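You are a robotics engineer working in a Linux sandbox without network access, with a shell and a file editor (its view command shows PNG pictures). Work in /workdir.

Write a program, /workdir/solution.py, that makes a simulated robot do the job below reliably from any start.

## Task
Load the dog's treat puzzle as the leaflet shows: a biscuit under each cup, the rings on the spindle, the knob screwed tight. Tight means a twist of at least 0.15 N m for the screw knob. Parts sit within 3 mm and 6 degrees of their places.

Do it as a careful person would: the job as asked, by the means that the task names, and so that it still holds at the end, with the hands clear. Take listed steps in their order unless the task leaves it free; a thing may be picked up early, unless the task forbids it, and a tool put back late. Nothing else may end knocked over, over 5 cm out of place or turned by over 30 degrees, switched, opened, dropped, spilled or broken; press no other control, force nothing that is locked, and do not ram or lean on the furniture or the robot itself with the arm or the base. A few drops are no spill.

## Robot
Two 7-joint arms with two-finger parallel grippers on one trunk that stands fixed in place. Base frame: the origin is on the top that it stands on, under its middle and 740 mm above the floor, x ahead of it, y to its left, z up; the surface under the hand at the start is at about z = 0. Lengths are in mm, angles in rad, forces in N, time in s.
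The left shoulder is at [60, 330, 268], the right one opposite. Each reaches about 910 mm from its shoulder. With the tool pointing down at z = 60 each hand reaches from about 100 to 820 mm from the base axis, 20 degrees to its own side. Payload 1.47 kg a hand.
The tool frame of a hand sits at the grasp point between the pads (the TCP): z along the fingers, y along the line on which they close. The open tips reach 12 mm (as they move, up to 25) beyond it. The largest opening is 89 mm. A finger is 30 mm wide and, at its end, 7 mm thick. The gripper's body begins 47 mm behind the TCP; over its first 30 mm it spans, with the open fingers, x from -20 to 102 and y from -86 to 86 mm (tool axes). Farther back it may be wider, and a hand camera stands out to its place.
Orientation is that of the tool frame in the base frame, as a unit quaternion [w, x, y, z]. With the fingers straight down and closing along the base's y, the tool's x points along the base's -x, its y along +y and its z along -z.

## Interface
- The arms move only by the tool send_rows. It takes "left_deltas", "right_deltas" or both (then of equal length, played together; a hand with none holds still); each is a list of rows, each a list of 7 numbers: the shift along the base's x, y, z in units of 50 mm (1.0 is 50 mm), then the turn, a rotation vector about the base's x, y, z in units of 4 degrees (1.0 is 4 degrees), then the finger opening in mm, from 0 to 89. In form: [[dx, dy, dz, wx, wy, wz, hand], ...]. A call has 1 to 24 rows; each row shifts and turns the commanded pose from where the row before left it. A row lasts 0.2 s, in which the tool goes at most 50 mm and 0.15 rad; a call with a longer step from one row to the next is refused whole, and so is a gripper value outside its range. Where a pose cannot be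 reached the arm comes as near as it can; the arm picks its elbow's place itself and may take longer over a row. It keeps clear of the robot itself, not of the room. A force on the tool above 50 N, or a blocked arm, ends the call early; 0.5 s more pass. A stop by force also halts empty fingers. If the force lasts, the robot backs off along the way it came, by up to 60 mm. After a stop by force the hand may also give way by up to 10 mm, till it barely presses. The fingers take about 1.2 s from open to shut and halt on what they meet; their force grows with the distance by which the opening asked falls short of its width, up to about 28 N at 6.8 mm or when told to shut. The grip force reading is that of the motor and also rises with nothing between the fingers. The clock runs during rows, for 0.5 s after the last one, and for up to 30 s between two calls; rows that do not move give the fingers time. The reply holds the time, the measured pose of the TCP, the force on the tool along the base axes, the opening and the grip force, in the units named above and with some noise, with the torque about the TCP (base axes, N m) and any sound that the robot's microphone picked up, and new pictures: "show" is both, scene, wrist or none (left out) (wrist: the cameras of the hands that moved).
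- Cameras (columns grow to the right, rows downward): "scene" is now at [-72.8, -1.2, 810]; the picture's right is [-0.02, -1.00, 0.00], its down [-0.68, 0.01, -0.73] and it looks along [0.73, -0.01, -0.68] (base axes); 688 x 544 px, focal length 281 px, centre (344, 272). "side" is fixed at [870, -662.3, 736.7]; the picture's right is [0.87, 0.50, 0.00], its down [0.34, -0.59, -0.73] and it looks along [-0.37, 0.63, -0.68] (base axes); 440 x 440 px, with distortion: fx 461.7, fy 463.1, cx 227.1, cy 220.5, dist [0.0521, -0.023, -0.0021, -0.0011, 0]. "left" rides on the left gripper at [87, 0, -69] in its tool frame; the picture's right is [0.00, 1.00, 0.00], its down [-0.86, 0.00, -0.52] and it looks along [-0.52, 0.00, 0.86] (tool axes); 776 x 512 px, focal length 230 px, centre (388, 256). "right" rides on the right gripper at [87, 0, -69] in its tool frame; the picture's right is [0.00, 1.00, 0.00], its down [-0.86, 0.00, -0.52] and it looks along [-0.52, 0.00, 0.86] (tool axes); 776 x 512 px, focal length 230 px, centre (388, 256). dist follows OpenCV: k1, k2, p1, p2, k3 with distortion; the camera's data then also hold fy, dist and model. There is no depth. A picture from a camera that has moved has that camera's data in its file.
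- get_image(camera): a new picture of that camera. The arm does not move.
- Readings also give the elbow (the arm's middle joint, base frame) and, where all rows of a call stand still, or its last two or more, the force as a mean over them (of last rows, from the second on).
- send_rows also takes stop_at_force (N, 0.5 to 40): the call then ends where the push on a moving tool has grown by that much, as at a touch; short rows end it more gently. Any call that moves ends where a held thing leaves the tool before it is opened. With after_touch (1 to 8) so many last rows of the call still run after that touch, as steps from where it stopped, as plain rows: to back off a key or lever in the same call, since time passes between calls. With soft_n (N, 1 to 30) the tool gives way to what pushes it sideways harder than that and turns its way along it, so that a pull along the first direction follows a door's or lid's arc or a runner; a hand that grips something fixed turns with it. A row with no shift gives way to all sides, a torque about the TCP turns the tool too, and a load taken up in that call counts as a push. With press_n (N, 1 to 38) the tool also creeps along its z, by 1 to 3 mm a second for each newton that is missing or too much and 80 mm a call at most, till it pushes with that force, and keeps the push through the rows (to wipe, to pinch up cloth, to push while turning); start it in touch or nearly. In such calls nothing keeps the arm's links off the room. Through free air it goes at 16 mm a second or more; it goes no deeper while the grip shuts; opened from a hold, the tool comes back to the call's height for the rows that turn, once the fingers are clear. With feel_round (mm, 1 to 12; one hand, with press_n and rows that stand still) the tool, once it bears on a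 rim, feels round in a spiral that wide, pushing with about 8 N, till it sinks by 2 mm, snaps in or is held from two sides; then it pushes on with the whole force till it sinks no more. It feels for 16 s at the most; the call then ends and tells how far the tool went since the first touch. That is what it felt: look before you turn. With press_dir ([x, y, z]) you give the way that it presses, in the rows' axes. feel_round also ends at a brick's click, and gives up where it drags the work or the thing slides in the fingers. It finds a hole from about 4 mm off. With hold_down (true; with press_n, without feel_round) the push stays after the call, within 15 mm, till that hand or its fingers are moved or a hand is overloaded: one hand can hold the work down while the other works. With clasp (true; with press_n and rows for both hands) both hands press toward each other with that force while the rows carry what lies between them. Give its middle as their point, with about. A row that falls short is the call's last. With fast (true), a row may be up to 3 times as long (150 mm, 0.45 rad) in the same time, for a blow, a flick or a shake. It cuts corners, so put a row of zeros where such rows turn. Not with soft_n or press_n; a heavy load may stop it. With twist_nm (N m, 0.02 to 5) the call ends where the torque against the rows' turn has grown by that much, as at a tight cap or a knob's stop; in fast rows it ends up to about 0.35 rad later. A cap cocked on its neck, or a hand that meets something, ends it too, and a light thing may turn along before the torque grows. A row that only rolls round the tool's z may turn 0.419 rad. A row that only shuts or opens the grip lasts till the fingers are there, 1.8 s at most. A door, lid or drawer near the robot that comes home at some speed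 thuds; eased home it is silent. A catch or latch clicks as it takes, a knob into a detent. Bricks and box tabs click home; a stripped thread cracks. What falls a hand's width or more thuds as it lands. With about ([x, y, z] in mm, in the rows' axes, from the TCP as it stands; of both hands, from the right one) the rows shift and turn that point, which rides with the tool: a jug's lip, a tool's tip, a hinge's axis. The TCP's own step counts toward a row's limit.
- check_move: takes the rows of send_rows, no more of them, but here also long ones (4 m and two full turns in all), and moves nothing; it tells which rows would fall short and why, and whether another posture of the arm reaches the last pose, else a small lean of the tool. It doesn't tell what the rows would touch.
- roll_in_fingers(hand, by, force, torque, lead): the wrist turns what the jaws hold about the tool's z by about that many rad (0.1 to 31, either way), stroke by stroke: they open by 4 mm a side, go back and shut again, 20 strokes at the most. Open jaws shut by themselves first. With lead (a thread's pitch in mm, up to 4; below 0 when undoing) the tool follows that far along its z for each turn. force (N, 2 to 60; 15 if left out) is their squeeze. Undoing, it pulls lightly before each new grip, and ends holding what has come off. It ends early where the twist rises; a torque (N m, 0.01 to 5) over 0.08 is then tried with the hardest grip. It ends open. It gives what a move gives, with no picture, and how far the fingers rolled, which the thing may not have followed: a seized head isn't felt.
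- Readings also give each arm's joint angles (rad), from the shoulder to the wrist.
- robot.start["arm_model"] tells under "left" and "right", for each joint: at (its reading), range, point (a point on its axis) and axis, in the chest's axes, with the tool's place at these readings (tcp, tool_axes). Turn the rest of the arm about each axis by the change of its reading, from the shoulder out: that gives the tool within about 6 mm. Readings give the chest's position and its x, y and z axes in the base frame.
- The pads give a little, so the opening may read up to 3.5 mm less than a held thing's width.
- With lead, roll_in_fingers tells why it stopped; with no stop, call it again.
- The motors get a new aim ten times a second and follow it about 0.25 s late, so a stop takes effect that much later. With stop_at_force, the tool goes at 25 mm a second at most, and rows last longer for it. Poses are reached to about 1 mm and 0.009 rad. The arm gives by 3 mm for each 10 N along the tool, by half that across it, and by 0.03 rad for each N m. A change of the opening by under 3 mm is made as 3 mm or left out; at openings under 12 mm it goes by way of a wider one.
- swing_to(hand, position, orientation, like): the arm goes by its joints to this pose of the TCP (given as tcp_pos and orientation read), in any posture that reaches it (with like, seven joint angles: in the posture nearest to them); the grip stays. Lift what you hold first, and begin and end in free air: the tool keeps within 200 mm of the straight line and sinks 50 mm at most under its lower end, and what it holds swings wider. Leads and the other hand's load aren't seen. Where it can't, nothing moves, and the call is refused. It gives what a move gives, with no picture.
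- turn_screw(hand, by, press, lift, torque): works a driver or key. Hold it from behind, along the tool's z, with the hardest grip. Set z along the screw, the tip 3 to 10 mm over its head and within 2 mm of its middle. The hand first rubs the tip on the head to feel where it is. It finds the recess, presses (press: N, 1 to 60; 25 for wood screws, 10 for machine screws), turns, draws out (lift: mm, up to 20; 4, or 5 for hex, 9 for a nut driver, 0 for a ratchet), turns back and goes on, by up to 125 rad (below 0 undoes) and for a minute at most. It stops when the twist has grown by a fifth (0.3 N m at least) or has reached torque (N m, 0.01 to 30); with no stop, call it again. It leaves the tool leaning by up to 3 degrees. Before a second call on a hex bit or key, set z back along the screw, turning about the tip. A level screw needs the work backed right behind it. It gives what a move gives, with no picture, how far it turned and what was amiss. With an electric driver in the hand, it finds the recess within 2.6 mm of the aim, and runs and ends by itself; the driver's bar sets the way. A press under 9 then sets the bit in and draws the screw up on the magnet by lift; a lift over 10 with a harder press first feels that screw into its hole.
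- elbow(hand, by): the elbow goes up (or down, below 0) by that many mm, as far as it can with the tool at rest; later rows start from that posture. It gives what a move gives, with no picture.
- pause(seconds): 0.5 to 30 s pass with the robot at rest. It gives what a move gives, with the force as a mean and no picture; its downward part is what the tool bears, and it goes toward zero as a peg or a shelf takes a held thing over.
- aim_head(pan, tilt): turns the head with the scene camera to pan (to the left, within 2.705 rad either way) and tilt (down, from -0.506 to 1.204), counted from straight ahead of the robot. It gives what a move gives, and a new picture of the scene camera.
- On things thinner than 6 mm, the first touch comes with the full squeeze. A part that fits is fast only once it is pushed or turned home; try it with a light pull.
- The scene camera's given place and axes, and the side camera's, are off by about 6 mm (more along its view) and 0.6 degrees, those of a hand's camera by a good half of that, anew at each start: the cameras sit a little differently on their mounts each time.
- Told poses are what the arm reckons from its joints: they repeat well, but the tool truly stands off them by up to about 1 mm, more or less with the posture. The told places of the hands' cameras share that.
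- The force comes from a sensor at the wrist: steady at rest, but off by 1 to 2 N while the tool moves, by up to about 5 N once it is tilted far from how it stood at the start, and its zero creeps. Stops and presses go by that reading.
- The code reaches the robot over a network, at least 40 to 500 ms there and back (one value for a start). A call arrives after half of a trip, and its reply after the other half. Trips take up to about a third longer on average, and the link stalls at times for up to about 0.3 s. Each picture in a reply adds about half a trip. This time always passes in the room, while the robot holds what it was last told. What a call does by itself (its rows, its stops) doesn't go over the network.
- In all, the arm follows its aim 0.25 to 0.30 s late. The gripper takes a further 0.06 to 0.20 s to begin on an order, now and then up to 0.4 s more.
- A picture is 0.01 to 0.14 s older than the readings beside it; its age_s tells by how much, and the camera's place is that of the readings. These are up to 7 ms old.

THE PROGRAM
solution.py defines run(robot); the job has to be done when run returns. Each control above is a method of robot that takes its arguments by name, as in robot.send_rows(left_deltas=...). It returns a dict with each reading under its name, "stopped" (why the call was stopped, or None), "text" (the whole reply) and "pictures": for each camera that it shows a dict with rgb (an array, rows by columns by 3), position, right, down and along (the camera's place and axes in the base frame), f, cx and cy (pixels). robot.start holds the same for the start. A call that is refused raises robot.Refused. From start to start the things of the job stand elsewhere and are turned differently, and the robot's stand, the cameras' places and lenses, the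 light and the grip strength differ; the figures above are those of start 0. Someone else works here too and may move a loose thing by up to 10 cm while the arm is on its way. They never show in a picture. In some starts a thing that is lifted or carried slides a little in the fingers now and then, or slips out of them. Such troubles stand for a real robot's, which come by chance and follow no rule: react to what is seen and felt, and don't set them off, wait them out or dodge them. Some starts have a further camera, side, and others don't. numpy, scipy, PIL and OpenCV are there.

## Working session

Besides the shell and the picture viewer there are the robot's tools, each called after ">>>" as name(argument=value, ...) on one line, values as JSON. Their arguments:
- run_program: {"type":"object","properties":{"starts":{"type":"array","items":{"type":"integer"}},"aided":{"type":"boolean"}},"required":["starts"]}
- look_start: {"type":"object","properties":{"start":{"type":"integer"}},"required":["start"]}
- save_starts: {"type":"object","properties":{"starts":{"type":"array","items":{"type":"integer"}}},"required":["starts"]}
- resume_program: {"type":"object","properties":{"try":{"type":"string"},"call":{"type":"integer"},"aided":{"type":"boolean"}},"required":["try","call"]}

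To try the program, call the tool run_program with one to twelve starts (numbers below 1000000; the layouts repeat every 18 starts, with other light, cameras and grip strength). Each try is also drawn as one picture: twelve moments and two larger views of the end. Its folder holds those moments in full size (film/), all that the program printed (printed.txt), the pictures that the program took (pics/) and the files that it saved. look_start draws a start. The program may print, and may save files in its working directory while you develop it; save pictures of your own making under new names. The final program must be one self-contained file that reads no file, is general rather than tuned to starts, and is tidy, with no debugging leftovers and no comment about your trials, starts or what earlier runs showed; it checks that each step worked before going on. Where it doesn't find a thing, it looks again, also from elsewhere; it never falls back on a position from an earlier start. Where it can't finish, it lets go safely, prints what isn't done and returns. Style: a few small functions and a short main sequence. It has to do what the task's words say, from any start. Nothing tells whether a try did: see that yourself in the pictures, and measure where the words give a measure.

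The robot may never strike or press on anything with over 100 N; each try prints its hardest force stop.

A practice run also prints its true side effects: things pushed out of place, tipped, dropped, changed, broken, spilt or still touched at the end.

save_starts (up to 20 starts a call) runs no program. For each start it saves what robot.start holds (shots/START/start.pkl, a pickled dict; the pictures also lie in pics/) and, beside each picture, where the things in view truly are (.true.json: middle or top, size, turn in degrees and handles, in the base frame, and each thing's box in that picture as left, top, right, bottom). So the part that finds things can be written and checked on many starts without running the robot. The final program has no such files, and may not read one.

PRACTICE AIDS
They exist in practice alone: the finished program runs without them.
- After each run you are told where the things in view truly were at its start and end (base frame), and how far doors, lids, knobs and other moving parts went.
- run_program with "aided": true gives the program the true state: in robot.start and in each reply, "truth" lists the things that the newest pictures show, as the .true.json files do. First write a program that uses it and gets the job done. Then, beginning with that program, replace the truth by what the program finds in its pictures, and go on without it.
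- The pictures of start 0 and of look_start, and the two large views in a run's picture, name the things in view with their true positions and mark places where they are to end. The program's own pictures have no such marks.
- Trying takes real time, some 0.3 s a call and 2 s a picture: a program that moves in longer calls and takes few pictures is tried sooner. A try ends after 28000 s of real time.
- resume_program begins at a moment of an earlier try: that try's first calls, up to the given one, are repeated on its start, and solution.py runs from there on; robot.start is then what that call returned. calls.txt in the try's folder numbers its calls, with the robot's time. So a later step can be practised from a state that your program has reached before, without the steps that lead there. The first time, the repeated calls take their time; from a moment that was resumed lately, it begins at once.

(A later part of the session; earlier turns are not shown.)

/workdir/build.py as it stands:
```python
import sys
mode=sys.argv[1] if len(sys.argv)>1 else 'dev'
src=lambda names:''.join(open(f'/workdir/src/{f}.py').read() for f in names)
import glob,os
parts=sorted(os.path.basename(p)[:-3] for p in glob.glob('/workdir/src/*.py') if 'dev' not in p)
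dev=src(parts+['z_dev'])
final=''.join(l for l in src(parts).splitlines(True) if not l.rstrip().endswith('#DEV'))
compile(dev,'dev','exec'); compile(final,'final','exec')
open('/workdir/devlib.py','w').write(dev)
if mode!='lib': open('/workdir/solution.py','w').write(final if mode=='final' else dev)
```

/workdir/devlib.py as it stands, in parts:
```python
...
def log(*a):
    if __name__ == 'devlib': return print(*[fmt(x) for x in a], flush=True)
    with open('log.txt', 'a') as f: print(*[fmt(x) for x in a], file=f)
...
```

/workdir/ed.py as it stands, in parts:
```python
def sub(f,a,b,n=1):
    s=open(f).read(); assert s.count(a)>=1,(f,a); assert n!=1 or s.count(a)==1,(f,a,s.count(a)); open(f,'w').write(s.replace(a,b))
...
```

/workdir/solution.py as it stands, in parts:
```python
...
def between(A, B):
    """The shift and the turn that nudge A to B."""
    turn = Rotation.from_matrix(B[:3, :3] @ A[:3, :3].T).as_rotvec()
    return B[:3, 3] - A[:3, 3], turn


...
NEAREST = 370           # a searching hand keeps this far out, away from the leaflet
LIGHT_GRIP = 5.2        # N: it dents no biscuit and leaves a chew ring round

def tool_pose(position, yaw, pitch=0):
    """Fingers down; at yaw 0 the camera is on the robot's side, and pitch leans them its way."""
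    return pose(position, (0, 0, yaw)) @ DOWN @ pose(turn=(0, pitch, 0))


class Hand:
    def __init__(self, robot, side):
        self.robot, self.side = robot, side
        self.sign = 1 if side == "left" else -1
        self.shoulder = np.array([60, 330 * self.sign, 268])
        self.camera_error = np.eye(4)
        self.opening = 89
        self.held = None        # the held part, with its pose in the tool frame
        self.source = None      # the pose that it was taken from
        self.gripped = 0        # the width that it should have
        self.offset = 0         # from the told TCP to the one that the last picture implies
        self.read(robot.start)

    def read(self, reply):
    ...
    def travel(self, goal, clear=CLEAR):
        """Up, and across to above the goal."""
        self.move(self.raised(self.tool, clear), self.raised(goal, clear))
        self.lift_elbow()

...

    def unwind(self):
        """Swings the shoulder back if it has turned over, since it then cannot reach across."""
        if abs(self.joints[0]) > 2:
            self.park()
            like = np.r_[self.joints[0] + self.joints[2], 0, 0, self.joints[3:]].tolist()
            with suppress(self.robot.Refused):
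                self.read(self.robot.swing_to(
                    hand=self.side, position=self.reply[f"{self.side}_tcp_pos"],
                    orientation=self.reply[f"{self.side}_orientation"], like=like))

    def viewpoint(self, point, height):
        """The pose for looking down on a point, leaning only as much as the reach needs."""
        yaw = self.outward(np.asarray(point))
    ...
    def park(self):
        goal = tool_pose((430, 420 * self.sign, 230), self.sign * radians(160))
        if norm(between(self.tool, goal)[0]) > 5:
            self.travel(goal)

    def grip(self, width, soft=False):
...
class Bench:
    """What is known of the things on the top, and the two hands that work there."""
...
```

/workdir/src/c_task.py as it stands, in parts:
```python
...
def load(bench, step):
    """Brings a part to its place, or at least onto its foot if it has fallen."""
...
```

```bash
cd /workdir && ls runs/029_start205 runs/029_start205/pics | head -40; cat runs/029_start205/calls.txt | cut -c1-400 | head; cat runs/029_start205/printed.txt; ls shots | head -50
```

```text
runs/029_start205:
calls.txt
film
film.png
pics
printed.txt
solution.py

runs/029_start205/pics:
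000_left.json
000_left.png
000_right.json
000_right.png
000_scene.json
000_scene.png
000_side.json
000_side.png
1 4.4 s send_rows
2 9.5 s send_rows
3 10.8 s send_rows
Stopped, as the right arm was stopped: stopped in row 10 (right hand): the arm was blocked (upper arm on something outside); the commanded pose is now the measured one. Not done: placing a marrow biscuit, placing a marrow biscuit, placing a marrow biscuit, placing a marrow biscuit, placing a red cup, placing a yellow cup, placing a green cup, placing a blue cup, placing a ring biscuit, placing a chew ring, placing a ring biscuit, placing a chew ring, placing a screw knob, tightening the knob.
While clearing the hands: the right arm was stopped: stopped in row 3 (right hand): the arm was blocked (upper arm on something outside); the commanded pose is now the measured one.
0
1
10
11
12
13
14
15
16
17
18
19
2
20
21
22
23
24
25
26
27
28
29
3
30
31
32
33
34
35
4
5
6
7
8
9
```

>>> save_starts(starts=[205,207,300,301,302,303,304,305,306,307,308,309,310,311,312,313,314,315,316,317])

```text
shots/205: start.pkl, pics/000_scene.true.json, pics/000_right.true.json, pics/000_left.true.json, pics/000_side.true.json
shots/207: start.pkl, pics/000_scene.true.json, pics/000_right.true.json, pics/000_left.true.json, pics/000_side.true.json
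shots/300: start.pkl, pics/000_scene.true.json, pics/000_right.true.json, pics/000_left.true.json, pics/000_side.true.json
shots/301: start.pkl, pics/000_scene.true.json, pics/000_right.true.json, pics/000_left.true.json, pics/000_side.true.json
shots/302: start.pkl, pics/000_scene.true.json, pics/000_right.true.json, pics/000_left.true.json, pics/000_side.true.json
shots/303: start.pkl, pics/000_scene.true.json, pics/000_right.true.json, pics/000_left.true.json, pics/000_side.true.json
shots/304: start.pkl, pics/000_scene.true.json, pics/000_right.true.json, pics/000_left.true.json, pics/000_side.true.json
shots/305: start.pkl, pics/000_scene.true.json, pics/000_right.true.json, pics/000_left.true.json, pics/000_side.true.json
shots/306: start.pkl, pics/000_scene.true.json, pics/000_right.true.json, pics/000_left.true.json, pics/000_side.true.json
shots/307: start.pkl, pics/000_scene.true.json, pics/000_right.true.json, pics/000_left.true.json, pics/000_side.true.json
shots/308: start.pkl, pics/000_scene.true.json, pics/000_right.true.json, pics/000_left.true.json, pics/000_side.true.json
shots/309: start.pkl, pics/000_scene.true.json, pics/000_right.true.json, pics/000_left.true.json, pics/000_side.true.json
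shots/310: start.pkl, pics/000_scene.true.json, pics/000_right.true.json, pics/000_left.true.json, pics/000_side.true.json
shots/311: start.pkl, pics/000_scene.true.json, pics/000_right.true.json, pics/000_left.true.json, pics/000_side.true.json
shots/312: start.pkl, pics/000_scene.true.json, pics/000_right.true.json, pics/000_left.true.json, pics/000_side.true.json
shots/313: start.pkl, pics/000_scene.true.json, pics/000_right.true.json, pics/000_left.true.json, pics/000_side.true.json
shots/314: start.pkl, pics/000_scene.true.json, pics/000_right.true.json, pics/000_left.true.json, pics/000_side.true.json
shots/315: start.pkl, pics/000_scene.true.json, pics/000_right.true.json, pics/000_left.true.json, pics/000_side.true.json
shots/316: start.pkl, pics/000_scene.true.json, pics/000_right.true.json, pics/000_left.true.json, pics/000_side.true.json
shots/317: start.pkl, pics/000_scene.true.json, pics/000_right.true.json, pics/000_left.true.json, pics/000_side.true.json
```

```bash
cd /workdir && cat > t12.py <<'E'
import pickle,os,numpy as np
np.set_printoptions(precision=2,suppress=True,linewidth=220)
for s in sorted(map(int,os.listdir('shots'))):
    d=pickle.load(open(f'shots/{s}/start.pkl','rb'))
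    print(s, 'L',np.round(d['left_tcp_pos']), np.array(d['left_joint angles']), np.round(d['left_elbow']), 'R',np.round(d['right_tcp_pos']), np.array(d['right_joint angles']), np.round(d['right_elbow']))
d=pickle.load(open(f'shots/205/start.pkl','rb'))
print(d['arm_model'])
print({k:v for k,v in d.items() if k not in('pictures','arm_model','text')})
E
python3 t12.py
```

```text
0 L [367. 137. 337.] [ 1.07 -0.43 -0.4   2.11 -0.17  1.44 -2.42] [ 40. 409. 554.] R [ 383. -259.  342.] [ 1.29 -0.76 -0.71  2.15 -0.47  1.6  -2.43] [  46. -506.  508.]
1 L [380.  96. 332.] [ 0.75 -0.28 -0.1   2.03 -0.03  1.39 -2.48] [ 41. 355. 564.] R [ 430. -172.  248.] [ 1.44 -0.41 -0.92  2.22 -0.35  1.2  -2.44] [  90. -423.  549.]
2 L [454.  87. 260.] [ 0.5  -0.04  0.06  2.    0.    1.19 -2.59] [ 94. 308. 563.] R [ 413. -208.  274.] [ 1.38 -0.58 -0.85  2.24 -0.44  1.33 -2.41] [  74. -467.  532.]
3 L [381.  93. 326.] [ 0.85 -0.28 -0.18  2.04 -0.05  1.37 -2.46] [ 47. 359. 564.] R [ 413. -208.  248.] [ 1.39 -0.57 -0.89  2.3  -0.46  1.26 -2.41] [  76. -466.  532.]
4 L [372. 121. 350.] [ 1.06 -0.38 -0.38  2.03 -0.14  1.46 -2.42] [ 47. 394. 558.] R [ 405. -225.  312.] [ 1.35 -0.64 -0.79  2.17 -0.44  1.47 -2.42] [  65. -480.  525.]
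5 L [381.  93. 346.] [ 0.84 -0.27 -0.18  1.98 -0.05  1.43 -2.46] [ 47. 358. 564.] R [ 418. -200.  302.] [ 1.41 -0.56 -0.84  2.15 -0.41  1.41 -2.41] [  79. -460.  535.]
6 L [372. 124. 340.] [ 1.06 -0.39 -0.39  2.07 -0.14  1.43 -2.42] [ 45. 398. 558.] R [ 381. -263.  299.] [ 1.26 -0.79 -0.75  2.29 -0.51  1.5  -2.42] [  38. -514.  501.]
7 L [382.  84. 301.] [ 0.83 -0.25 -0.16  2.09 -0.04  1.3  -2.45] [ 51. 352. 565.] R [ 347. -183.  334.] [ 1.06 -0.6  -0.43  2.22 -0.24  1.48 -2.42] [  18. -450.  537.]
8 L [436. 155. 300.] [ 0.7  -0.22 -0.24  2.06 -0.05  1.3  -2.66] [ 56. 349. 565.] R [ 335. -203.  352.] [ 1.08 -0.68 -0.43  2.21 -0.26  1.56 -2.41] [  10. -469.  527.]
9 L [372. 122. 346.] [ 1.07 -0.39 -0.38  2.05 -0.14  1.45 -2.42] [ 46. 396. 558.] R [ 378. -267.  301.] [ 1.25 -0.81 -0.74  2.29 -0.51  1.51 -2.42] [  36. -516.  499.]
10 L [381.  87. 322.] [ 0.84 -0.27 -0.17  2.04 -0.04  1.36 -2.46] [ 49. 356. 564.] R [ 411. -213.  252.] [ 1.37 -0.59 -0.87  2.3  -0.46  1.29 -2.41] [  73. -471.  530.]
11 L [455.  81. 247.] [ 0.49 -0.02  0.07  2.    0.    1.16 -2.58] [100. 304. 562.] R [ 444. -334.  273.] [ 1.19 -0.63 -0.96  2.2  -0.51  1.37 -2.69] [  44. -483.  523.]
12 L [504. 108. 247.] [ 0.07  0.08  0.4   1.89 -0.04  1.17 -2.65] [131. 304. 556.] R [ 347. -181.  338.] [ 1.07 -0.59 -0.42  2.2  -0.23  1.49 -2.41] [  19. -449.  538.]
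13 L [382.  87. 295.] [ 0.84 -0.26 -0.17  2.12 -0.04  1.28 -2.46] [ 50. 355. 564.] R [ 403. -227.  291.] [ 1.35 -0.66 -0.81  2.23 -0.47  1.42 -2.41] [  64. -486.  522.]
14 L [387.  57. 327.] [ 0.57 -0.18  0.12  1.95  0.02  1.37 -2.47] [ 55. 326. 566.] R [ 399. -235.  313.] [ 1.33 -0.68 -0.77  2.19 -0.46  1.48 -2.42] [  58. -489.  520.]
15 L [375. 110. 306.] [ 1.05 -0.35 -0.37  2.14 -0.13  1.33 -2.42] [ 50. 386. 560.] R [ 397. -238.  336.] [ 1.33 -0.68 -0.75  2.13 -0.44  1.55 -2.42] [  59. -488.  520.]
16 L [437. 155. 273.] [ 0.69 -0.21 -0.24  2.13 -0.05  1.22 -2.66] [ 58. 347. 565.] R [ 399. -235.  298.] [ 1.33 -0.69 -0.79  2.23 -0.47  1.45 -2.41] [  59. -492.  518.]
17 L [386.  65. 335.] [ 0.7  -0.2  -0.01  1.95 -0.    1.4  -2.46] [ 55. 335. 566.] R [ 468. -306.  266.] [ 1.26 -0.49 -1.02  2.15 -0.43  1.29 -2.71] [  67. -453.  539.]
18 L [380.  96. 339.] [ 0.75 -0.28 -0.1   2.01 -0.03  1.41 -2.48] [ 41. 355. 564.] R [ 382. -261.  332.] [ 1.28 -0.77 -0.72  2.19 -0.48  1.58 -2.43] [  43. -508.  506.]
19 L [377. 105. 319.] [ 0.87 -0.31 -0.21  2.09 -0.07  1.36 -2.46] [ 42. 369. 563.] R [ 423. -187.  275.] [ 1.42 -0.49 -0.87  2.19 -0.38  1.31 -2.43] [  83. -444.  542.]
20 L [384.  78. 330.] [ 0.82 -0.24 -0.14  2.   -0.03  1.38 -2.45] [ 53. 348. 565.] R [ 405. -224.  289.] [ 1.36 -0.65 -0.82  2.23 -0.47  1.41 -2.4 ] [  66. -484.  523.]
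21 L [376. 109. 323.] [ 1.06 -0.34 -0.38  2.09 -0.13  1.38 -2.41] [ 51. 386. 560.] R [ 350. -176.  332.] [ 1.07 -0.57 -0.43  2.21 -0.23  1.47 -2.41] [  21. -445.  540.]
22 L [433. 162. 258.] [ 0.68 -0.23 -0.24  2.19 -0.06  1.18 -2.67] [ 56. 350. 565.] R [ 406. -222.  294.] [ 1.36 -0.64 -0.81  2.22 -0.46  1.42 -2.41] [  67. -481.  524.]
23 L [377. 106. 331.] [ 0.77 -0.31 -0.13  2.06 -0.04  1.39 -2.49] [ 36. 363. 563.] R [ 400. -232.  303.] [ 1.33 -0.67 -0.79  2.21 -0.46  1.46 -2.41] [  60. -488.  520.]
24 L [448. 117. 262.] [ 0.47 -0.11  0.03  2.07  0.    1.19 -2.64] [ 77. 320. 565.] R [ 413. -208.  255.] [ 1.38 -0.58 -0.88  2.28 -0.45  1.28 -2.41] [  75. -466.  532.]
25 L [439. 146. 255.] [ 0.69 -0.18 -0.23  2.15 -0.04  1.17 -2.65] [ 65. 341. 565.] R [ 405. -224.  327.] [ 1.35 -0.63 -0.77  2.13 -0.43  1.5  -2.43] [  65. -476.  527.]
26 L [380.  94. 324.] [ 0.85 -0.28 -0.19  2.05 -0.05  1.37 -2.46] [ 47. 360. 564.] R [ 486. -268.  252.] [ 1.37 -0.35 -1.1   2.12 -0.34  1.21 -2.72] [  89. -417.  551.]
27 L [382.  83. 350.] [ 0.74 -0.24 -0.07  1.95 -0.02  1.44 -2.47] [ 48. 346. 565.] R [ 332. -209.  355.] [ 1.04 -0.68 -0.41  2.21 -0.26  1.57 -2.42] [   3. -468.  525.]
28 L [438. 147. 264.] [ 0.69 -0.19 -0.23  2.14 -0.05  1.19 -2.65] [ 63. 343. 565.] R [ 488. -339.  269.] [ 1.31 -0.47 -1.13  2.08 -0.44  1.3  -2.79] [  77. -452.  539.]
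29 L [388.  52. 325.] [ 0.57 -0.17  0.12  1.95  0.02  1.37 -2.46] [ 58. 324. 566.] R [ 332. -207.  353.] [ 1.07 -0.69 -0.43  2.21 -0.27  1.57 -2.41] [   8. -473.  524.]
30 L [438. 149. 281.] [ 0.7  -0.2  -0.23  2.1  -0.05  1.24 -2.65] [ 60. 345. 565.] R [ 386. -255.  312.] [ 1.28 -0.75 -0.74  2.23 -0.48  1.52 -2.42] [  45. -505.  508.]
31 L [436. 155. 300.] [ 0.7  -0.23 -0.24  2.06 -0.05  1.3  -2.66] [ 56. 349. 565.] R [ 410. -215.  266.] [ 1.37 -0.61 -0.85  2.27 -0.46  1.33 -2.41] [  71. -474.  529.]
32 L [554.  74. 270.] [ 0.05  0.31  0.52  1.57 -0.15  1.31 -2.56] [191. 298. 533.] R [ 402. -229.  319.] [ 1.34 -0.65 -0.78  2.16 -0.44  1.49 -2.42] [  62. -482.  524.]
33 L [378. 101. 350.] [ 0.76 -0.29 -0.11  1.99 -0.03  1.45 -2.49] [ 39. 357. 564.] R [ 345. -185.  340.] [ 1.06 -0.61 -0.42  2.21 -0.24  1.5  -2.42] [  17. -452.  536.]
34 L [370. 127. 349.] [ 1.06 -0.4  -0.39  2.05 -0.15  1.46 -2.42] [ 44. 400. 557.] R [ 418. -199.  302.] [ 1.42 -0.56 -0.84  2.14 -0.41  1.41 -2.41] [  79. -459.  535.]
35 L [449. 115. 274.] [ 0.56 -0.11 -0.05  2.03 -0.01  1.22 -2.63] [ 78. 322. 565.] R [ 417. -201.  257.] [ 1.4  -0.55 -0.88  2.26 -0.43  1.28 -2.41] [  78. -459.  536.]
205 L [380.  96. 312.] [ 0.76 -0.28 -0.11  2.09 -0.03  1.33 -2.48] [ 41. 356. 564.] R [ 420. -330.  286.] [-1.01 -0.62  0.79  2.24  0.44  1.39  2.73] [  17. -191.  528.]
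207 L [436. 155. 263.] [ 0.69 -0.21 -0.24  2.16 -0.05  1.19 -2.66] [ 59. 346. 565.] R [ 375. -271.  319.] [ 1.25 -0.82 -0.72  2.25 -0.5   1.57 -2.43] [  34. -518.  497.]
300 L [454.  93. 270.] [ 0.47 -0.06  0.07  1.99  0.    1.21 -2.6 ] [ 90. 311. 564.] R [ 386. -256.  323.] [ 1.28 -0.75 -0.73  2.21 -0.47  1.54 -2.43] [  44. -504.  509.]
301 L [371. 126. 337.] [ 1.07 -0.39 -0.39  2.09 -0.15  1.43 -2.42] [ 45. 399. 557.] R [ 333. -207.  354.] [ 1.07 -0.68 -0.43  2.21 -0.27  1.57 -2.41] [   9. -471.  525.]
302 L [448. 117. 282.] [ 0.71 -0.12 -0.2   2.02 -0.03  1.24 -2.62] [ 79. 328. 565.] R [ 574. -309.  253.] [ 1.99 -0.76 -1.54  1.76 -0.76  1.46 -2.57] [ 189. -492.  482.]
303 L [440. 145. 244.] [ 0.69 -0.17 -0.22  2.17 -0.04  1.13 -2.65] [ 68. 339. 565.] R [ 350. -174.  348.] [ 1.09 -0.56 -0.43  2.16 -0.23  1.51 -2.41] [  25. -443.  541.]
304 L [374. 117. 354.] [ 1.06 -0.36 -0.37  2.01 -0.13  1.47 -2.42] [ 48. 390. 559.] R [ 343. -190.  347.] [ 1.09 -0.62 -0.44  2.19 -0.25  1.53 -2.4 ] [  18. -458.  533.]
305 L [384.  75. 288.] [ 0.69 -0.22 -0.02  2.1  -0.01  1.26 -2.47] [ 51. 339. 565.] R [ 388. -253.  292.] [ 1.29 -0.76 -0.77  2.29 -0.51  1.47 -2.41] [  47. -508.  506.]
306 L [375. 111. 326.] [ 1.06 -0.35 -0.38  2.08 -0.13  1.39 -2.41] [ 50. 388. 560.] R [ 402. -228.  304.] [ 1.34 -0.66 -0.79  2.2  -0.46  1.45 -2.41] [  62. -485.  522.]
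307 L [436. 155. 280.] [ 0.69 -0.22 -0.23  2.12 -0.06  1.24 -2.66] [ 57. 348. 565.] R [ 395. -242.  322.] [ 1.31 -0.7  -0.75  2.18 -0.46  1.52 -2.42] [  54. -492.  518.]
308 L [368. 133. 336.] [ 1.07 -0.42 -0.4   2.11 -0.16  1.43 -2.42] [ 41. 406. 555.] R [ 416. -202.  272.] [ 1.4  -0.56 -0.86  2.23 -0.42  1.32 -2.42] [  77. -461.  535.]
309 L [370. 129. 350.] [ 0.94 -0.38 -0.29  2.05 -0.11  1.46 -2.46] [ 35. 390. 559.] R [ 410. -214.  318.] [ 1.38 -0.6  -0.8   2.13 -0.42  1.47 -2.42] [  70. -471.  530.]
310 L [441. 140. 262.] [ 0.7  -0.17 -0.22  2.12 -0.04  1.19 -2.65] [ 68. 338. 565.] R [ 407. -221.  315.] [ 1.36 -0.63 -0.79  2.15 -0.43  1.47 -2.42] [  67. -477.  527.]
311 L [380.  95. 303.] [ 0.77 -0.28 -0.12  2.11 -0.03  1.31 -2.48] [ 42. 356. 564.] R [ 419. -196.  266.] [ 1.41 -0.53 -0.87  2.23 -0.41  1.29 -2.42] [  80. -454.  538.]
312 L [363. 146. 324.] [ 1.07 -0.47 -0.41  2.17 -0.19  1.41 -2.41] [ 36. 419. 551.] R [ 500. -302.  249.] [ 1.44 -0.39 -1.23  2.09 -0.39  1.22 -2.76] [  96. -432.  545.]
313 L [383.  78. 305.] [ 0.69 -0.23 -0.03  2.06 -0.01  1.31 -2.48] [ 48. 342. 565.] R [ 372. -276.  355.] [ 1.27 -0.81 -0.68  2.14 -0.48  1.67 -2.43] [  38. -516.  499.]
314 L [376. 108. 321.] [ 1.06 -0.34 -0.38  2.09 -0.13  1.37 -2.41] [ 51. 385. 560.] R [ 420. -195.  292.] [ 1.41 -0.53 -0.85  2.16 -0.4   1.36 -2.42] [  79. -453.  539.]
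315 L [376. 108. 346.] [ 1.05 -0.34 -0.36  2.02 -0.12  1.44 -2.42] [ 51. 383. 561.] R [ 355. -167.  328.] [ 1.08 -0.54 -0.43  2.2  -0.22  1.44 -2.41] [  27. -438.  544.]
316 L [382.  88. 331.] [ 0.84 -0.27 -0.17  2.02 -0.04  1.39 -2.46] [ 49. 356. 564.] R [ 400. -233.  273.] [ 1.33 -0.68 -0.82  2.29 -0.49  1.38 -2.41] [  60. -491.  518.]
317 L [455.  85. 255.] [ 0.49 -0.03  0.06  2.    0.    1.18 -2.59] [ 96. 307. 563.] R [ 377. -268.  354.] [ 1.29 -0.78 -0.69  2.13 -0.47  1.65 -2.43] [  42. -510.  504.]
{'left': {'at': [0.76306, -0.28327, -0.11345, 2.08898, -0.03264, 1.33448, -2.48046], 'range': [[-3.05433, 3.05433], [-2.02458, 2.05949], [-3.05433, 3.05433], [-0.05236, 3.15905], [-3.05433, 3.05433], [-1.65806, 3.10669], [-3.05433, 3.05433]], 'point': [[60.0, 330.0, 0.0], [60.0, 330.0, 0.0], [0.8, 386.6, 281.4], [41.1, 356.3, 295.9], [319.7, 142.5, 291.0], [319.7, 142.5, 291.0], [379.6, 95.8, 194.0]], 'axis': [[0.0, 0.0, -1.0], [0.6912, 0.7227, 0.0], [0.202, -0.1932, -0.9601], [0.6081, 0.7932, -0.0317], [-0.767, 0.5974, 0.2343], [0.6145, 0.7889, 0.0001], [0.0002, -0.0002, 1.0]], 'slides': [False, False, False, False, False, False, False], 'tcp': [379.6, 95.9, 44.2], 'tool_axes': [[-1.0, 0.0005, 0.0002], [0.0005, 1.0, 0.0002], [-0.0002, 0.0002, -1.0]]}, 'right': {'at': [-1.01002, -0.62308, 0.79011, 2.24327, 0.43563, 1.38597, 2.73249], 'range': [[-3.05433, 3.05433], [-2.02458, 2.05949], [-3.05433, 3.05433], [-0.05236, 3.15905], [-3.05433, 3.05433], [-1.65806, 3.10669], [-3.05433, 3.05433]], 'point': [[60.0, -330.0, 0.0], [60.0, -330.0, 0.0], [-30.9, -185.2, 238.0], [16.6, -190.8, 259.5], [350.4, -299.8, 265.4], [350.4, -299.8, 265.4], [420.0, -330.0, 168.4]], 'axis': [[0.0, 0.0, 1.0], [0.8469, 0.5318, 0.0], [-0.3103, 0.4942, 0.8121], [0.2892, 0.8628, -0.4146], [0.9017, -0.3909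, -0.1845], [0.3978, 0.9175, 0.0001], [-0.0006, 0.0004, -1.0]], 'slides': [False, False, False, False, False, False, False], 'tcp': [419.9, -330.0, 18.6], 'tool_axes': [[-1.0, -0.0001, 0.0006], [-0.0001, 1.0, 0.0004], [-0.0006, 0.0004, -1.0]]}}
{'stopped': None, 'clock': 0.0, 'left_tcp_pos': [379.6, 95.8, 312.3], 'left_orientation': [0.0, 0.0, 1.0, 0.0], 'left_contact_force': [0.1, 0.1, 0.0], 'left_moment': [0.0, 0.02, 0.0], 'left_width': 88.8, 'left_grasp_force': 0.0, 'left_joint angles': [0.763, -0.283, -0.113, 2.089, -0.033, 1.335, -2.48], 'left_elbow': [40.9, 355.9, 564.2], 'right_tcp_pos': [419.9, -329.9, 286.5], 'right_orientation': [0.0, 0.0, 1.0, 0.0], 'right_contact_force': [-0.1, -0.1, 0.1], 'right_moment': [0.01, -0.01, 0.0], 'right_width': 88.8, 'right_grasp_force': 0.1, 'right_joint angles': [-1.011, -0.623, 0.791, 2.243, 0.436, 1.386, 2.733], 'right_elbow': [17.0, -191.0, 527.9], 'chest position': [0.0, 0.2, 268.1], 'chest axes': [[1.0, 0.0, 0.0], [0.0, 1.0, 0.0], [0.0, 0.0, 1.0]], 'head pan, tilt': [-0.012, 0.894]}
```

View /workdir/runs/029_start207/film.png

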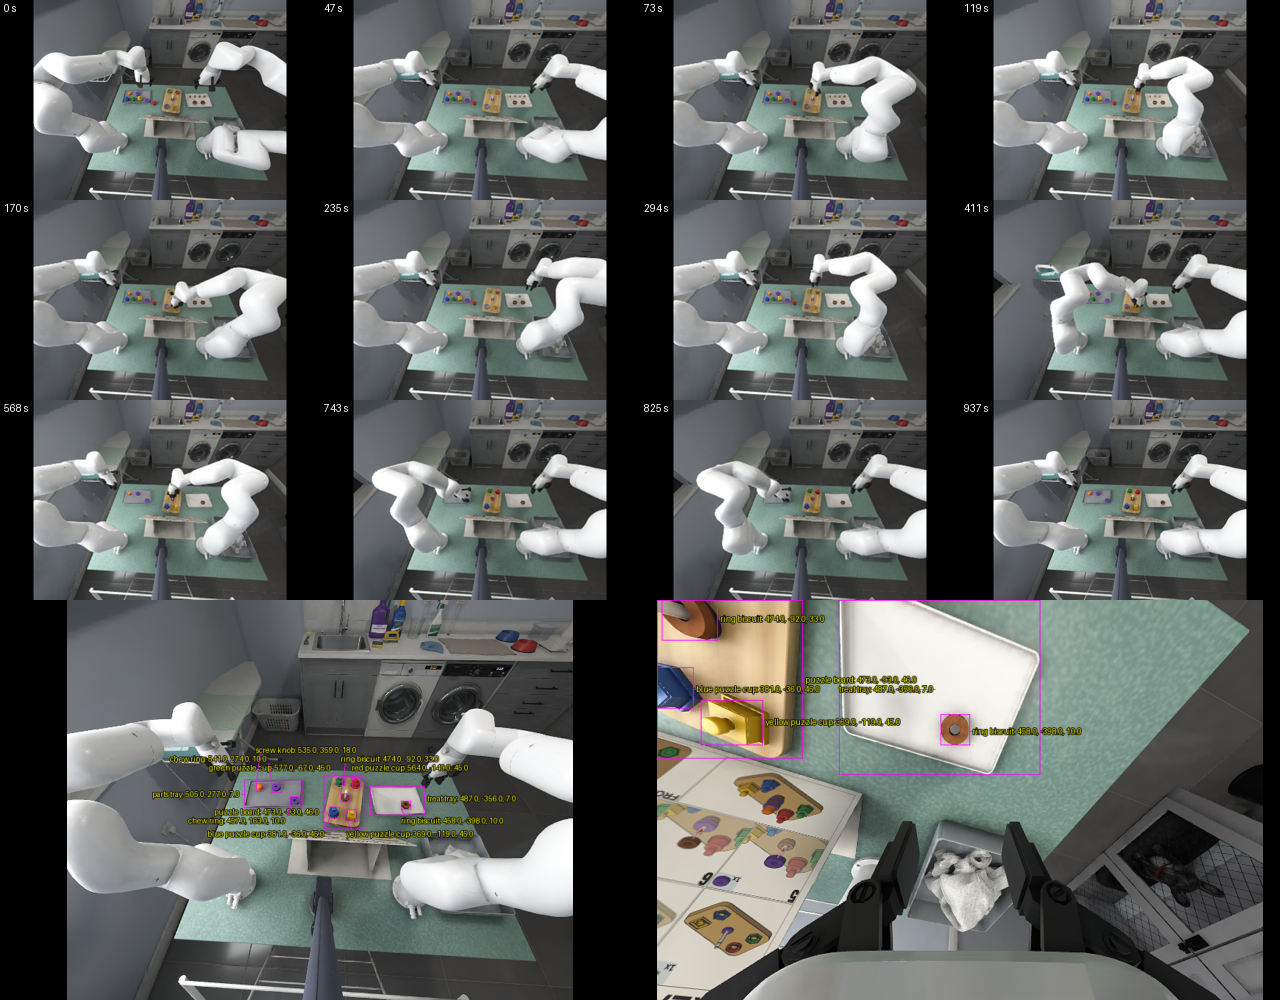

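```bash
cd /workdir && cat runs/029_start207/printed.txt; ls runs/029_start207/pics | tail -50 | tr '\n' ' '; tail -30 runs/029_start207/calls.txt | tr '\n' ';'; cat t2.py ed.py dv.py brief.sh; python3 - <<'E'
import json
for t in json.load(open('shots/207/pics/000_scene.true.json')): print(t)
E
```

```text
Trying again, as the fingers met something beside the chew ring.
Trying again, as the fingers met something beside the chew ring.
Trying again, as the fingers met something beside the chew ring.
Trying again, as the fingers met something beside the chew ring.
Trying again, as the fingers met something beside the chew ring.
Trying again, as the fingers met something beside the chew ring.
Trying again, as the fingers met something beside the chew ring.
Trying again, as the fingers met something beside the chew ring.
Stopped, as the chew ring could not be put in its place. Not done: placing a chew ring, placing a ring biscuit, placing a chew ring, placing a screw knob, tightening the knob.
398_left.json 398_left.png 400_left.json 400_left.png 402_left.json 402_left.png 404_left.json 404_left.png 406_left.json 406_left.png 408_left.json 408_left.png 413_left.json 413_left.png 418_left.json 418_left.png 420_left.json 420_left.png 422_left.json 422_left.png 424_left.json 424_left.png 426_left.json 426_left.png 428_left.json 428_left.png 431_left.json 431_left.png 436_left.json 436_left.png 438_left.json 438_left.png 440_left.json 440_left.png 442_left.json 442_left.png 444_left.json 444_left.png 446_left.json 446_left.png 449_left.json 449_left.png 454_left.json 454_left.png 456_left.json 456_left.png 458_left.json 458_left.png 460_left.json 460_left.png 379 868.3 s send_rows;380 869.3 s send_rows;381 870.7 s send_rows;382 874.9 s send_rows;383 879.2 s send_rows;384 880.1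 s send_rows;385 882.1 s send_rows;386 883.1 s send_rows;387 886.0 s send_rows;388 887.0 s send_rows;389 889.2 s send_rows;390 890.2 s send_rows;391 894.5 s send_rows;392 895.5 s send_rows;393 897.4 s send_rows;394 898.4 s send_rows;395 902.1 s send_rows;396 907.5 s send_rows;397 908.5 s send_rows;398 910.0 s send_rows;399 914.0 s send_rows;400 918.5 s send_rows;401 919.4 s send_rows;402 922.2 s send_rows;403 923.1 s send_rows;404 926.9 s send_rows;405 927.9 s send_rows;406 930.7 s send_rows;407 931.7 s send_rows;408 937.2 s send_rows;import pickle,glob,sys,numpy as np
np.set_printoptions(precision=2,suppress=True,linewidth=200)
for f in sorted(glob.glob(f'runs/{sys.argv[1]}/v*.pkl'))[int(sys.argv[2]):int(sys.argv[3])]:
    d=pickle.load(open(f,'rb')); r=d['reply']; s=d['side']
    if s==sys.argv[4]: print(f[-7:-4],np.array(r[s+'_tcp_pos']).round(),np.array(r[s+'_joint angles']),np.array(r[s+'_elbow']).round())
def sub(f,a,b,n=1):
    s=open(f).read(); assert s.count(a)>=1,(f,a); assert n!=1 or s.count(a)==1,(f,a,s.count(a)); open(f,'w').write(s.replace(a,b))
A,B,C,Z='src/a_vision.py','src/b_hand.py','src/c_task.py','src/z_dev.py'
import pickle, cv2, numpy as np, importlib, sys
import devlib as S
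from devlib import *
from mont import mont
def loadv(run,n):
    d=pickle.load(open(f'/workdir/runs/{run}/v{n:03d}.pkl','rb'))
    r=d['reply']; side=d['side']
    p=dict(r['pictures'][side]); p['rgb']=cv2.imdecode(p['rgb'],1)
    v=View(p,r[side+'_width'],d['err']); v.rgb=p['rgb']; v.reply=r; v.side=side; v.n=n
    v.held=d['held'] and Thing(d['held'][0], v.tool@d['held'][1])
    v.truth=r.get('truth')
    return v
def overlay(v,things,centre=None,half=70,z=5,others=(),cols=((255,0,0),(0,255,0),(0,255,255),(255,255,0))):
    c=v.project(things[0].middle if centre is None else np.array(centre,float))
    x0,y0=int(c[0]-half),int(c[1]-half)
    M=np.array([[z,0,-x0*z+(z-1)/2],[0,z,-y0*z+(z-1)/2]],float)
    im=cv2.warpAffine(v.rgb,M,(2*half*z,2*half*z),flags=cv2.INTER_CUBIC)
    for t,col in zip(things,cols*5):
        if t is None: continue
        pts,_=v.outline(t,others)
        for p in v.project(pts):
            q=M@np.r_[p,1]
            cv2.circle(im,(int(round(q[0])),int(round(q[1]))),1,col,-1)
    cv2.putText(im,f'v{v.n}',(5,20),0,0.6,(255,255,255),2)
    return im
#!/bin/bash
grep "STEP\|TROUBLE\|DONE\|FAILED\|plan\|spot\|unwind" runs/$1/log.txt | sed 's/TROUBLE the/!/; s/\.00//g; s/ end *$//' | cut -c1-100 | awk '/STEP/{printf "\n%s %s #%s |", $2,$3,$7; next}{ $1=$1; printf " %s;", $0}' | cut -c1-200
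time_s
things
```

```bash
cd /workdir && grep -h "unwound" runs/02[5-8]*/log.txt | head; python3 - <<'E'
from ed import *
sub(B,'''    def unwind(self):
        """Swings the shoulder back if it has turned over, since it then cannot reach across."""
        if abs(self.joints[0]) > 2:
            self.park()
            like = np.r_[self.joints[0] + self.joints[2], 0, 0, self.joints[3:]].tolist()
            log('  unwind', self.joints, self.tool[:3, 3])  #DEV
            with suppress(self.robot.Refused):
                self.read(self.robot.swing_to(
                    hand=self.side, position=self.reply[f"{self.side}_tcp_pos"],
                    orientation=self.reply[f"{self.side}_orientation"], like=like))
            log('  unwound', self.joints, self.tool[:3, 3], self.reply['stopped'])  #DEV
''','''    def swing_home(self):
        """Parks the arm in its working posture: elbow up, and every joint far from its limits."""
        x, y, z, w = Rotation.from_matrix(self.home[:3, :3]).as_quat().tolist()
        log('  unwind', self.side, self.joints, self.tool[:3, 3])  #DEV
        self.read(self.robot.swing_to(hand=self.side, position=self.home[:3, 3].tolist(),
                                      orientation=[w, x, y, z], like=POSTURE))
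        log('  unwound', self.joints, self.tool[:3, 3], self.reply[self.side + '_elbow'], self.reply['clock'], self.reply['stopped'])  #DEV

    def unwind(self):
        """Swings the shoulder back if it has turned over, since it then cannot reach across."""
        if abs(self.joints[0]) > 2:
            self.park()
            with suppress(self.robot.Refused):
                self.swing_home()
''')
sub(B,'''        goal = tool_pose((430, 420 * self.sign, 230), self.sign * radians(160))
        if norm(between(self.tool, goal)[0]) > 5:
            self.travel(goal)
''','''        if norm(between(self.tool, self.home)[0]) > 5:
            self.travel(self.home)
''')
sub(B,'''        self.camera_error = np.eye(4)
        self.opening = 89''','''        self.home = tool_pose((430, 420 * self.sign, 230), self.sign * radians(160))
        self.camera_error = np.eye(4)
        self.opening = 89''')
sub(B,'''LIGHT_GRIP = 5.2 ''','''POSTURE = [-0.2, 0, 0, 2.3, 0, 1, -0.6]     # the joints of either arm when it is parked, roughly
LIGHT_GRIP = 5.2 ''')
E
python3 build.py && cat >> solution.py <<'E'

def run(robot):
    b = Bench(robot)
    for h in b.hands[::-1]:
        try:
            h.swing_home()
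        except robot.Refused as e:
            log('REFUSED', h.side, e)
    log(b.hands[0].reply['text'])
E
```

```text
(no output)
```

>>> run_program(starts=[205,302,32,29,12,301], aided=true)

```text
start 205: the program ran to its end; ended at 8 s after 2 calls; force stops 0; side effects: none; picture: runs/031_start205/film.png
truly, at the start (base frame, mm): puzzle board middle [548.0, -98.0, 46.0], turned -10.0 degrees; marrow biscuit middle [622.0, -475.0, 14.0], turned 88.0 degrees; red puzzle cup middle [511.0, 128.0, 28.0], turned 88.0 degrees; marrow biscuit middle [624.0, -425.0, 14.0], turned 88.0 degrees; yellow puzzle cup middle [513.0, 192.0, 28.0], turned 108.0 degrees; marrow biscuit middle [626.0, -375.0, 14.0], turned 88.0 degrees; green puzzle cup middle [515.0, 257.0, 28.0], turned 73.0 degrees; marrow biscuit middle [628.0, -326.0, 14.0], turned 88.0 degrees; blue puzzle cup middle [516.0, 321.0, 28.0], turned 113.0 degrees; ring biscuit middle [551.0, -438.0, 10.0], turned 88.0 degrees; chew ring middle [587.0, 135.0, 10.0], turned 88.0 degrees; ring biscuit middle [554.0, -358.0, 10.0], turned 88.0 degrees; chew ring middle [590.0, 217.0, 10.0], turned 88.0 degrees; screw knob middle [593.0, 303.0, 18.0], turned 88.0 degrees; leaflet middle [265.0, -87.0, 133.0], turned 90.0 degrees; treat tray middle [585.0, -399.0, 7.0], turned 88.0 degrees
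truly, at the end (base frame, mm): puzzle board middle [548.0, -98.0, 46.0], turned -10.0 degrees; marrow biscuit middle [622.0, -475.0, 14.0], turned 88.0 degrees; red puzzle cup middle [511.0, 128.0, 28.0], turned 88.0 degrees; marrow biscuit middle [624.0, -425.0, 14.0], turned 88.0 degrees; yellow puzzle cup middle [513.0, 192.0, 28.0], turned 108.0 degrees; marrow biscuit middle [626.0, -375.0, 14.0], turned 88.0 degrees; green puzzle cup middle [515.0, 257.0, 28.0], turned 73.0 degrees; marrow biscuit middle [628.0, -326.0, 14.0], turned 88.0 degrees; blue puzzle cup middle [516.0, 321.0, 28.0], turned 113.0 degrees; ring biscuit middle [551.0, -438.0, 10.0], turned 88.0 degrees; chew ring middle [587.0, 135.0, 10.0], turned 88.0 degrees; ring biscuit middle [554.0, -358.0, 10.0], turned 88.0 degrees; chew ring middle [590.0, 217.0, 10.0], turned 88.0 degrees; screw knob middle [593.0, 303.0, 18.0], turned 88.0 degrees; treat tray middle [585.0, -399.0, 7.0], turned 88.0 degrees; parts tray middle [554.0, 224.0, 7.0], turned 88.0 degrees

start 302: the program ran to its end; ended at 7 s after 2 calls; force stops 0; side effects: none; picture: runs/031_start302/film.png
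truly, at the start (base frame, mm): puzzle board middle [546.0, -105.0, 46.0], turned -13.0 degrees; marrow biscuit middle [592.0, -463.0, 14.0], turned 109.0 degrees; red puzzle cup middle [500.0, 124.0, 28.0], turned 90.0 degrees; marrow biscuit middle [576.0, -416.0, 14.0], turned 109.0 degrees; yellow puzzle cup middle [500.0, 189.0, 28.0], turned 110.0 degrees; marrow biscuit middle [560.0, -369.0, 14.0], turned 109.0 degrees; green puzzle cup middle [500.0, 254.0, 28.0], turned 75.0 degrees; marrow biscuit middle [544.0, -321.0, 14.0], turned 109.0 degrees; blue puzzle cup middle [498.0, 318.0, 28.0], turned 115.0 degrees; ring biscuit middle [513.0, -453.0, 10.0], turned 109.0 degrees; chew ring middle [576.0, 134.0, 10.0], turned 90.0 degrees; ring biscuit middle [487.0, -378.0, 10.0], turned 109.0 degrees; chew ring middle [576.0, 216.0, 10.0], turned 90.0 degrees; screw knob middle [576.0, 302.0, 18.0], turned 90.0 degrees; treat tray middle [530.0, -405.0, 7.0], turned 109.0 degrees; parts tray middle [540.0, 222.0, 7.0], turned 90.0 degrees
truly, at the end (base frame, mm): puzzle board middle [546.0, -105.0, 46.0], turned -13.0 degrees; marrow biscuit middle [592.0, -463.0, 14.0], turned 109.0 degrees; red puzzle cup middle [500.0, 124.0, 28.0], turned 90.0 degrees; marrow biscuit middle [576.0, -416.0, 14.0], turned 109.0 degrees; yellow puzzle cup middle [500.0, 189.0, 28.0], turned 110.0 degrees; marrow biscuit middle [560.0, -369.0, 14.0], turned 109.0 degrees; green puzzle cup middle [500.0, 254.0, 28.0], turned 75.0 degrees; marrow biscuit middle [544.0, -321.0, 14.0], turned 109.0 degrees; blue puzzle cup middle [498.0, 318.0, 28.0], turned 115.0 degrees; ring biscuit middle [513.0, -453.0, 10.0], turned 109.0 degrees; chew ring middle [576.0, 134.0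, 10.0], turned 90.0 degrees; ring biscuit middle [487.0, -378.0, 10.0], turned 109.0 degrees; chew ring middle [576.0, 216.0, 10.0], turned 90.0 degrees; screw knob middle [576.0, 302.0, 18.0], turned 90.0 degrees; treat tray middle [530.0, -405.0, 7.0], turned 109.0 degrees; parts tray middle [540.0, 222.0, 7.0], turned 90.0 degrees

start 32: the program ran to its end; ended at 6 s after 2 calls; force stops 0; side effects: none; picture: runs/031_start32/film.png
truly, at the start (base frame, mm): puzzle board middle [546.0, -105.0, 46.0], turned -13.0 degrees; marrow biscuit middle [592.0, -464.0, 14.0], turned 109.0 degrees; red puzzle cup middle [500.0, 124.0, 28.0], turned 90.0 degrees; marrow biscuit middle [576.0, -416.0, 14.0], turned 109.0 degrees; yellow puzzle cup middle [500.0, 189.0, 28.0], turned 110.0 degrees; marrow biscuit middle [560.0, -369.0, 14.0], turned 109.0 degrees; green puzzle cup middle [500.0, 254.0, 28.0], turned 75.0 degrees; marrow biscuit middle [544.0, -322.0, 14.0], turned 109.0 degrees; blue puzzle cup middle [498.0, 318.0, 28.0], turned 115.0 degrees; ring biscuit middle [513.0, -454.0, 10.0], turned 109.0 degrees; chew ring middle [576.0, 134.0, 10.0], turned 90.0 degrees; ring biscuit middle [487.0, -378.0, 10.0], turned 109.0 degrees; chew ring middle [576.0, 216.0, 10.0], turned 90.0 degrees; screw knob middle [576.0, 302.0, 18.0], turned 90.0 degrees; leaflet middle [256.0, -140.0, 133.0], turned 91.0 degrees; parts tray middle [540.0, 222.0, 7.0], turned 90.0 degrees
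truly, at the end (base frame, mm): puzzle board middle [546.0, -105.0, 46.0], turned -13.0 degrees; marrow biscuit middle [592.0, -464.0, 14.0], turned 109.0 degrees; red puzzle cup middle [500.0, 124.0, 28.0], turned 90.0 degrees; marrow biscuit middle [576.0, -416.0, 14.0], turned 109.0 degrees; yellow puzzle cup middle [500.0, 189.0, 28.0], turned 110.0 degrees; marrow biscuit middle [560.0, -369.0, 14.0], turned 109.0 degrees; green puzzle cup middle [500.0, 254.0, 28.0], turned 75.0 degrees; marrow biscuit middle [544.0, -322.0, 14.0], turned 109.0 degrees; blue puzzle cup middle [498.0, 318.0, 28.0], turned 115.0 degrees; ring biscuit middle [513.0, -454.0, 10.0], turned 109.0 degrees; chew ring middle [576.0, 134.0, 10.0], turned 90.0 degrees; ring biscuit middle [487.0, -378.0, 10.0], turned 109.0 degrees; chew ring middle [576.0, 216.0, 10.0], turned 90.0 degrees; screw knob middle [576.0, 302.0, 18.0], turned 90.0 degrees; treat tray middle [530.0, -405.0, 7.0], turned 109.0 degrees; parts tray middle [540.0, 222.0, 7.0], turned 90.0 degrees

start 29: the program ran to its end; ended at 6 s after 2 calls; force stops 0; side effects: none; picture: runs/031_start29/film.png
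truly, at the start (base frame, mm): puzzle board middle [488.0, -106.0, 46.0], turned 83.0 degrees; marrow biscuit middle [585.0, -482.0, 14.0], turned 94.0 degrees; red puzzle cup middle [501.0, 127.0, 28.0], turned 91.0 degrees; marrow biscuit middle [582.0, -432.0, 14.0], turned 94.0 degrees; yellow puzzle cup middle [499.0, 192.0, 28.0], turned 111.0 degrees; marrow biscuit middle [578.0, -382.0, 14.0], turned 94.0 degrees; green puzzle cup middle [498.0, 257.0, 28.0], turned 76.0 degrees; marrow biscuit middle [575.0, -332.0, 14.0], turned 94.0 degrees; blue puzzle cup middle [494.0, 321.0, 28.0], turned 116.0 degrees; ring biscuit middle [511.0, -452.0, 10.0], turned 94.0 degrees; chew ring middle [592.0, 130.0, 10.0], turned 15.0 degrees; ring biscuit middle [505.0, -372.0, 10.0], turned 94.0 degrees; chew ring middle [574.0, 221.0, 10.0], turned 91.0 degrees; screw knob middle [572.0, 307.0, 18.0], turned 91.0 degrees; leaflet middle [269.0, -126.0, 133.0], turned 89.0 degrees; parts tray middle [538.0, 226.0, 7.0], turned 91.0 degrees
truly, at the end (base frame, mm): puzzle board middle [488.0, -106.0, 46.0], turned 83.0 degrees; marrow biscuit middle [585.0, -482.0, 14.0], turned 94.0 degrees; red puzzle cup middle [501.0, 127.0, 28.0], turned 91.0 degrees; marrow biscuit middle [582.0, -432.0, 14.0], turned 94.0 degrees; yellow puzzle cup middle [499.0, 192.0, 28.0], turned 111.0 degrees; marrow biscuit middle [578.0, -382.0, 14.0], turned 94.0 degrees; green puzzle cup middle [498.0, 257.0, 28.0], turned 76.0 degrees; marrow biscuit middle [575.0, -332.0, 14.0], turned 94.0 degrees; blue puzzle cup middle [494.0, 321.0, 28.0], turned 116.0 degrees; ring biscuit middle [511.0, -452.0, 10.0], turned 94.0 degrees; chew ring middle [592.0, 130.0, 10.0], turned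 15.0 degrees; ring biscuit middle [505.0, -372.0, 10.0], turned 94.0 degrees; chew ring middle [574.0, 221.0, 10.0], turned 91.0 degrees; screw knob middle [572.0, 307.0, 18.0], turned 91.0 degrees; treat tray middle [540.0, -410.0, 7.0], turned 94.0 degrees; parts tray middle [538.0, 226.0, 7.0], turned 91.0 degrees

start 12: the program ran to its end; ended at 6 s after 2 calls; force stops 0; side effects: none; picture: runs/031_start12/film.png
truly, at the start (base frame, mm): puzzle board middle [543.0, -84.0, 46.0], turned 21.0 degrees; marrow biscuit middle [593.0, -481.0, 14.0], turned 79.0 degrees; red puzzle cup middle [511.0, 125.0, 28.0], turned 91.0 degrees; marrow biscuit middle [603.0, -432.0, 14.0], turned 79.0 degrees; yellow puzzle cup middle [510.0, 190.0, 28.0], turned 111.0 degrees; marrow biscuit middle [612.0, -383.0, 14.0], turned 79.0 degrees; green puzzle cup middle [510.0, 255.0, 28.0], turned 76.0 degrees; marrow biscuit middle [622.0, -334.0, 14.0], turned 79.0 degrees; blue puzzle cup middle [507.0, 319.0, 28.0], turned 116.0 degrees; ring biscuit middle [529.0, -433.0, 10.0], turned 79.0 degrees; chew ring middle [587.0, 136.0, 10.0], turned 91.0 degrees; ring biscuit middle [544.0, -355.0, 10.0], turned 79.0 degrees; chew ring middle [586.0, 218.0, 10.0], turned 91.0 degrees; screw knob middle [585.0, 304.0, 18.0], turned 91.0 degrees; leaflet middle [253.0, -143.0, 133.0], turned 91.0 degrees; parts tray middle [550.0, 223.0, 7.0], turned 91.0 degrees
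truly, at the end (base frame, mm): puzzle board middle [543.0, -84.0, 46.0], turned 21.0 degrees; marrow biscuit middle [593.0, -481.0, 14.0], turned 79.0 degrees; red puzzle cup middle [511.0, 125.0, 28.0], turned 91.0 degrees; marrow biscuit middle [603.0, -432.0, 14.0], turned 79.0 degrees; yellow puzzle cup middle [510.0, 190.0, 28.0], turned 111.0 degrees; marrow biscuit middle [612.0, -383.0, 14.0], turned 79.0 degrees; green puzzle cup middle [510.0, 255.0, 28.0], turned 76.0 degrees; marrow biscuit middle [622.0, -334.0, 14.0], turned 79.0 degrees; blue puzzle cup middle [507.0, 319.0, 28.0], turned 116.0 degrees; ring biscuit middle [529.0, -433.0, 10.0], turned 79.0 degrees; chew ring middle [587.0, 136.0, 10.0], turned 91.0 degrees; ring biscuit middle [544.0, -355.0, 10.0], turned 79.0 degrees; chew ring middle [586.0, 218.0, 10.0], turned 91.0 degrees; screw knob middle [585.0, 304.0, 18.0], turned 91.0 degrees; treat tray middle [568.0, -400.0, 7.0], turned 79.0 degrees; parts tray middle [550.0, 223.0, 7.0], turned 91.0 degrees

start 301: the program ran to its end; ended at 6 s after 2 calls; force stops 0; side effects: none; picture: runs/031_start301/film.png
truly, at the start (base frame, mm): puzzle board middle [457.0, -99.0, 46.0], turned -1.0 degrees; marrow biscuit middle [558.0, -411.0, 14.0], turned 87.0 degrees; red puzzle cup middle [567.0, 86.0, 24.0], turned -37.0 degrees; marrow biscuit middle [560.0, -361.0, 14.0], turned 87.0 degrees; yellow puzzle cup middle [450.0, 239.0, 28.0], turned 110.0 degrees; marrow biscuit middle [562.0, -311.0, 14.0], turned 87.0 degrees; green puzzle cup middle [450.0, 304.0, 28.0], turned 75.0 degrees; marrow biscuit middle [564.0, -261.0, 14.0], turned 87.0 degrees; blue puzzle cup middle [448.0, 368.0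, 28.0], turned 115.0 degrees; ring biscuit middle [487.0, -373.0, 10.0], turned 87.0 degrees; chew ring middle [526.0, 184.0, 10.0], turned 90.0 degrees; ring biscuit middle [491.0, -293.0, 10.0], turned 87.0 degrees; chew ring middle [526.0, 266.0, 10.0], turned 90.0 degrees; screw knob middle [526.0, 352.0, 18.0], turned 90.0 degrees; leaflet middle [190.0, -50.0, 133.0], turned 90.0 degrees; parts tray middle [490.0, 272.0, 7.0], turned 90.0 degrees
truly, at the end (base frame, mm): puzzle board middle [457.0, -99.0, 46.0], turned -1.0 degrees; marrow biscuit middle [558.0, -411.0, 14.0], turned 87.0 degrees; red puzzle cup middle [567.0, 86.0, 24.0], turned -37.0 degrees; marrow biscuit middle [560.0, -361.0, 14.0], turned 87.0 degrees; yellow puzzle cup middle [450.0, 239.0, 28.0], turned 110.0 degrees; marrow biscuit middle [562.0, -311.0, 14.0], turned 87.0 degrees; green puzzle cup middle [450.0, 304.0, 28.0], turned 75.0 degrees; marrow biscuit middle [564.0, -261.0, 14.0], turned 87.0 degrees; blue puzzle cup middle [448.0, 368.0, 28.0], turned 115.0 degrees; ring biscuit middle [487.0, -373.0, 10.0], turned 87.0 degrees; chew ring middle [526.0, 184.0, 10.0], turned 90.0 degrees; ring biscuit middle [491.0, -293.0, 10.0], turned 87.0 degrees; chew ring middle [526.0, 266.0, 10.0], turned 90.0 degrees; screw knob middle [526.0, 352.0, 18.0], turned 90.0 degrees; treat tray middle [521.0, -334.0, 7.0], turned 87.0 degrees; parts tray middle [490.0, 272.0, 7.0], turned 90.0 degrees
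```

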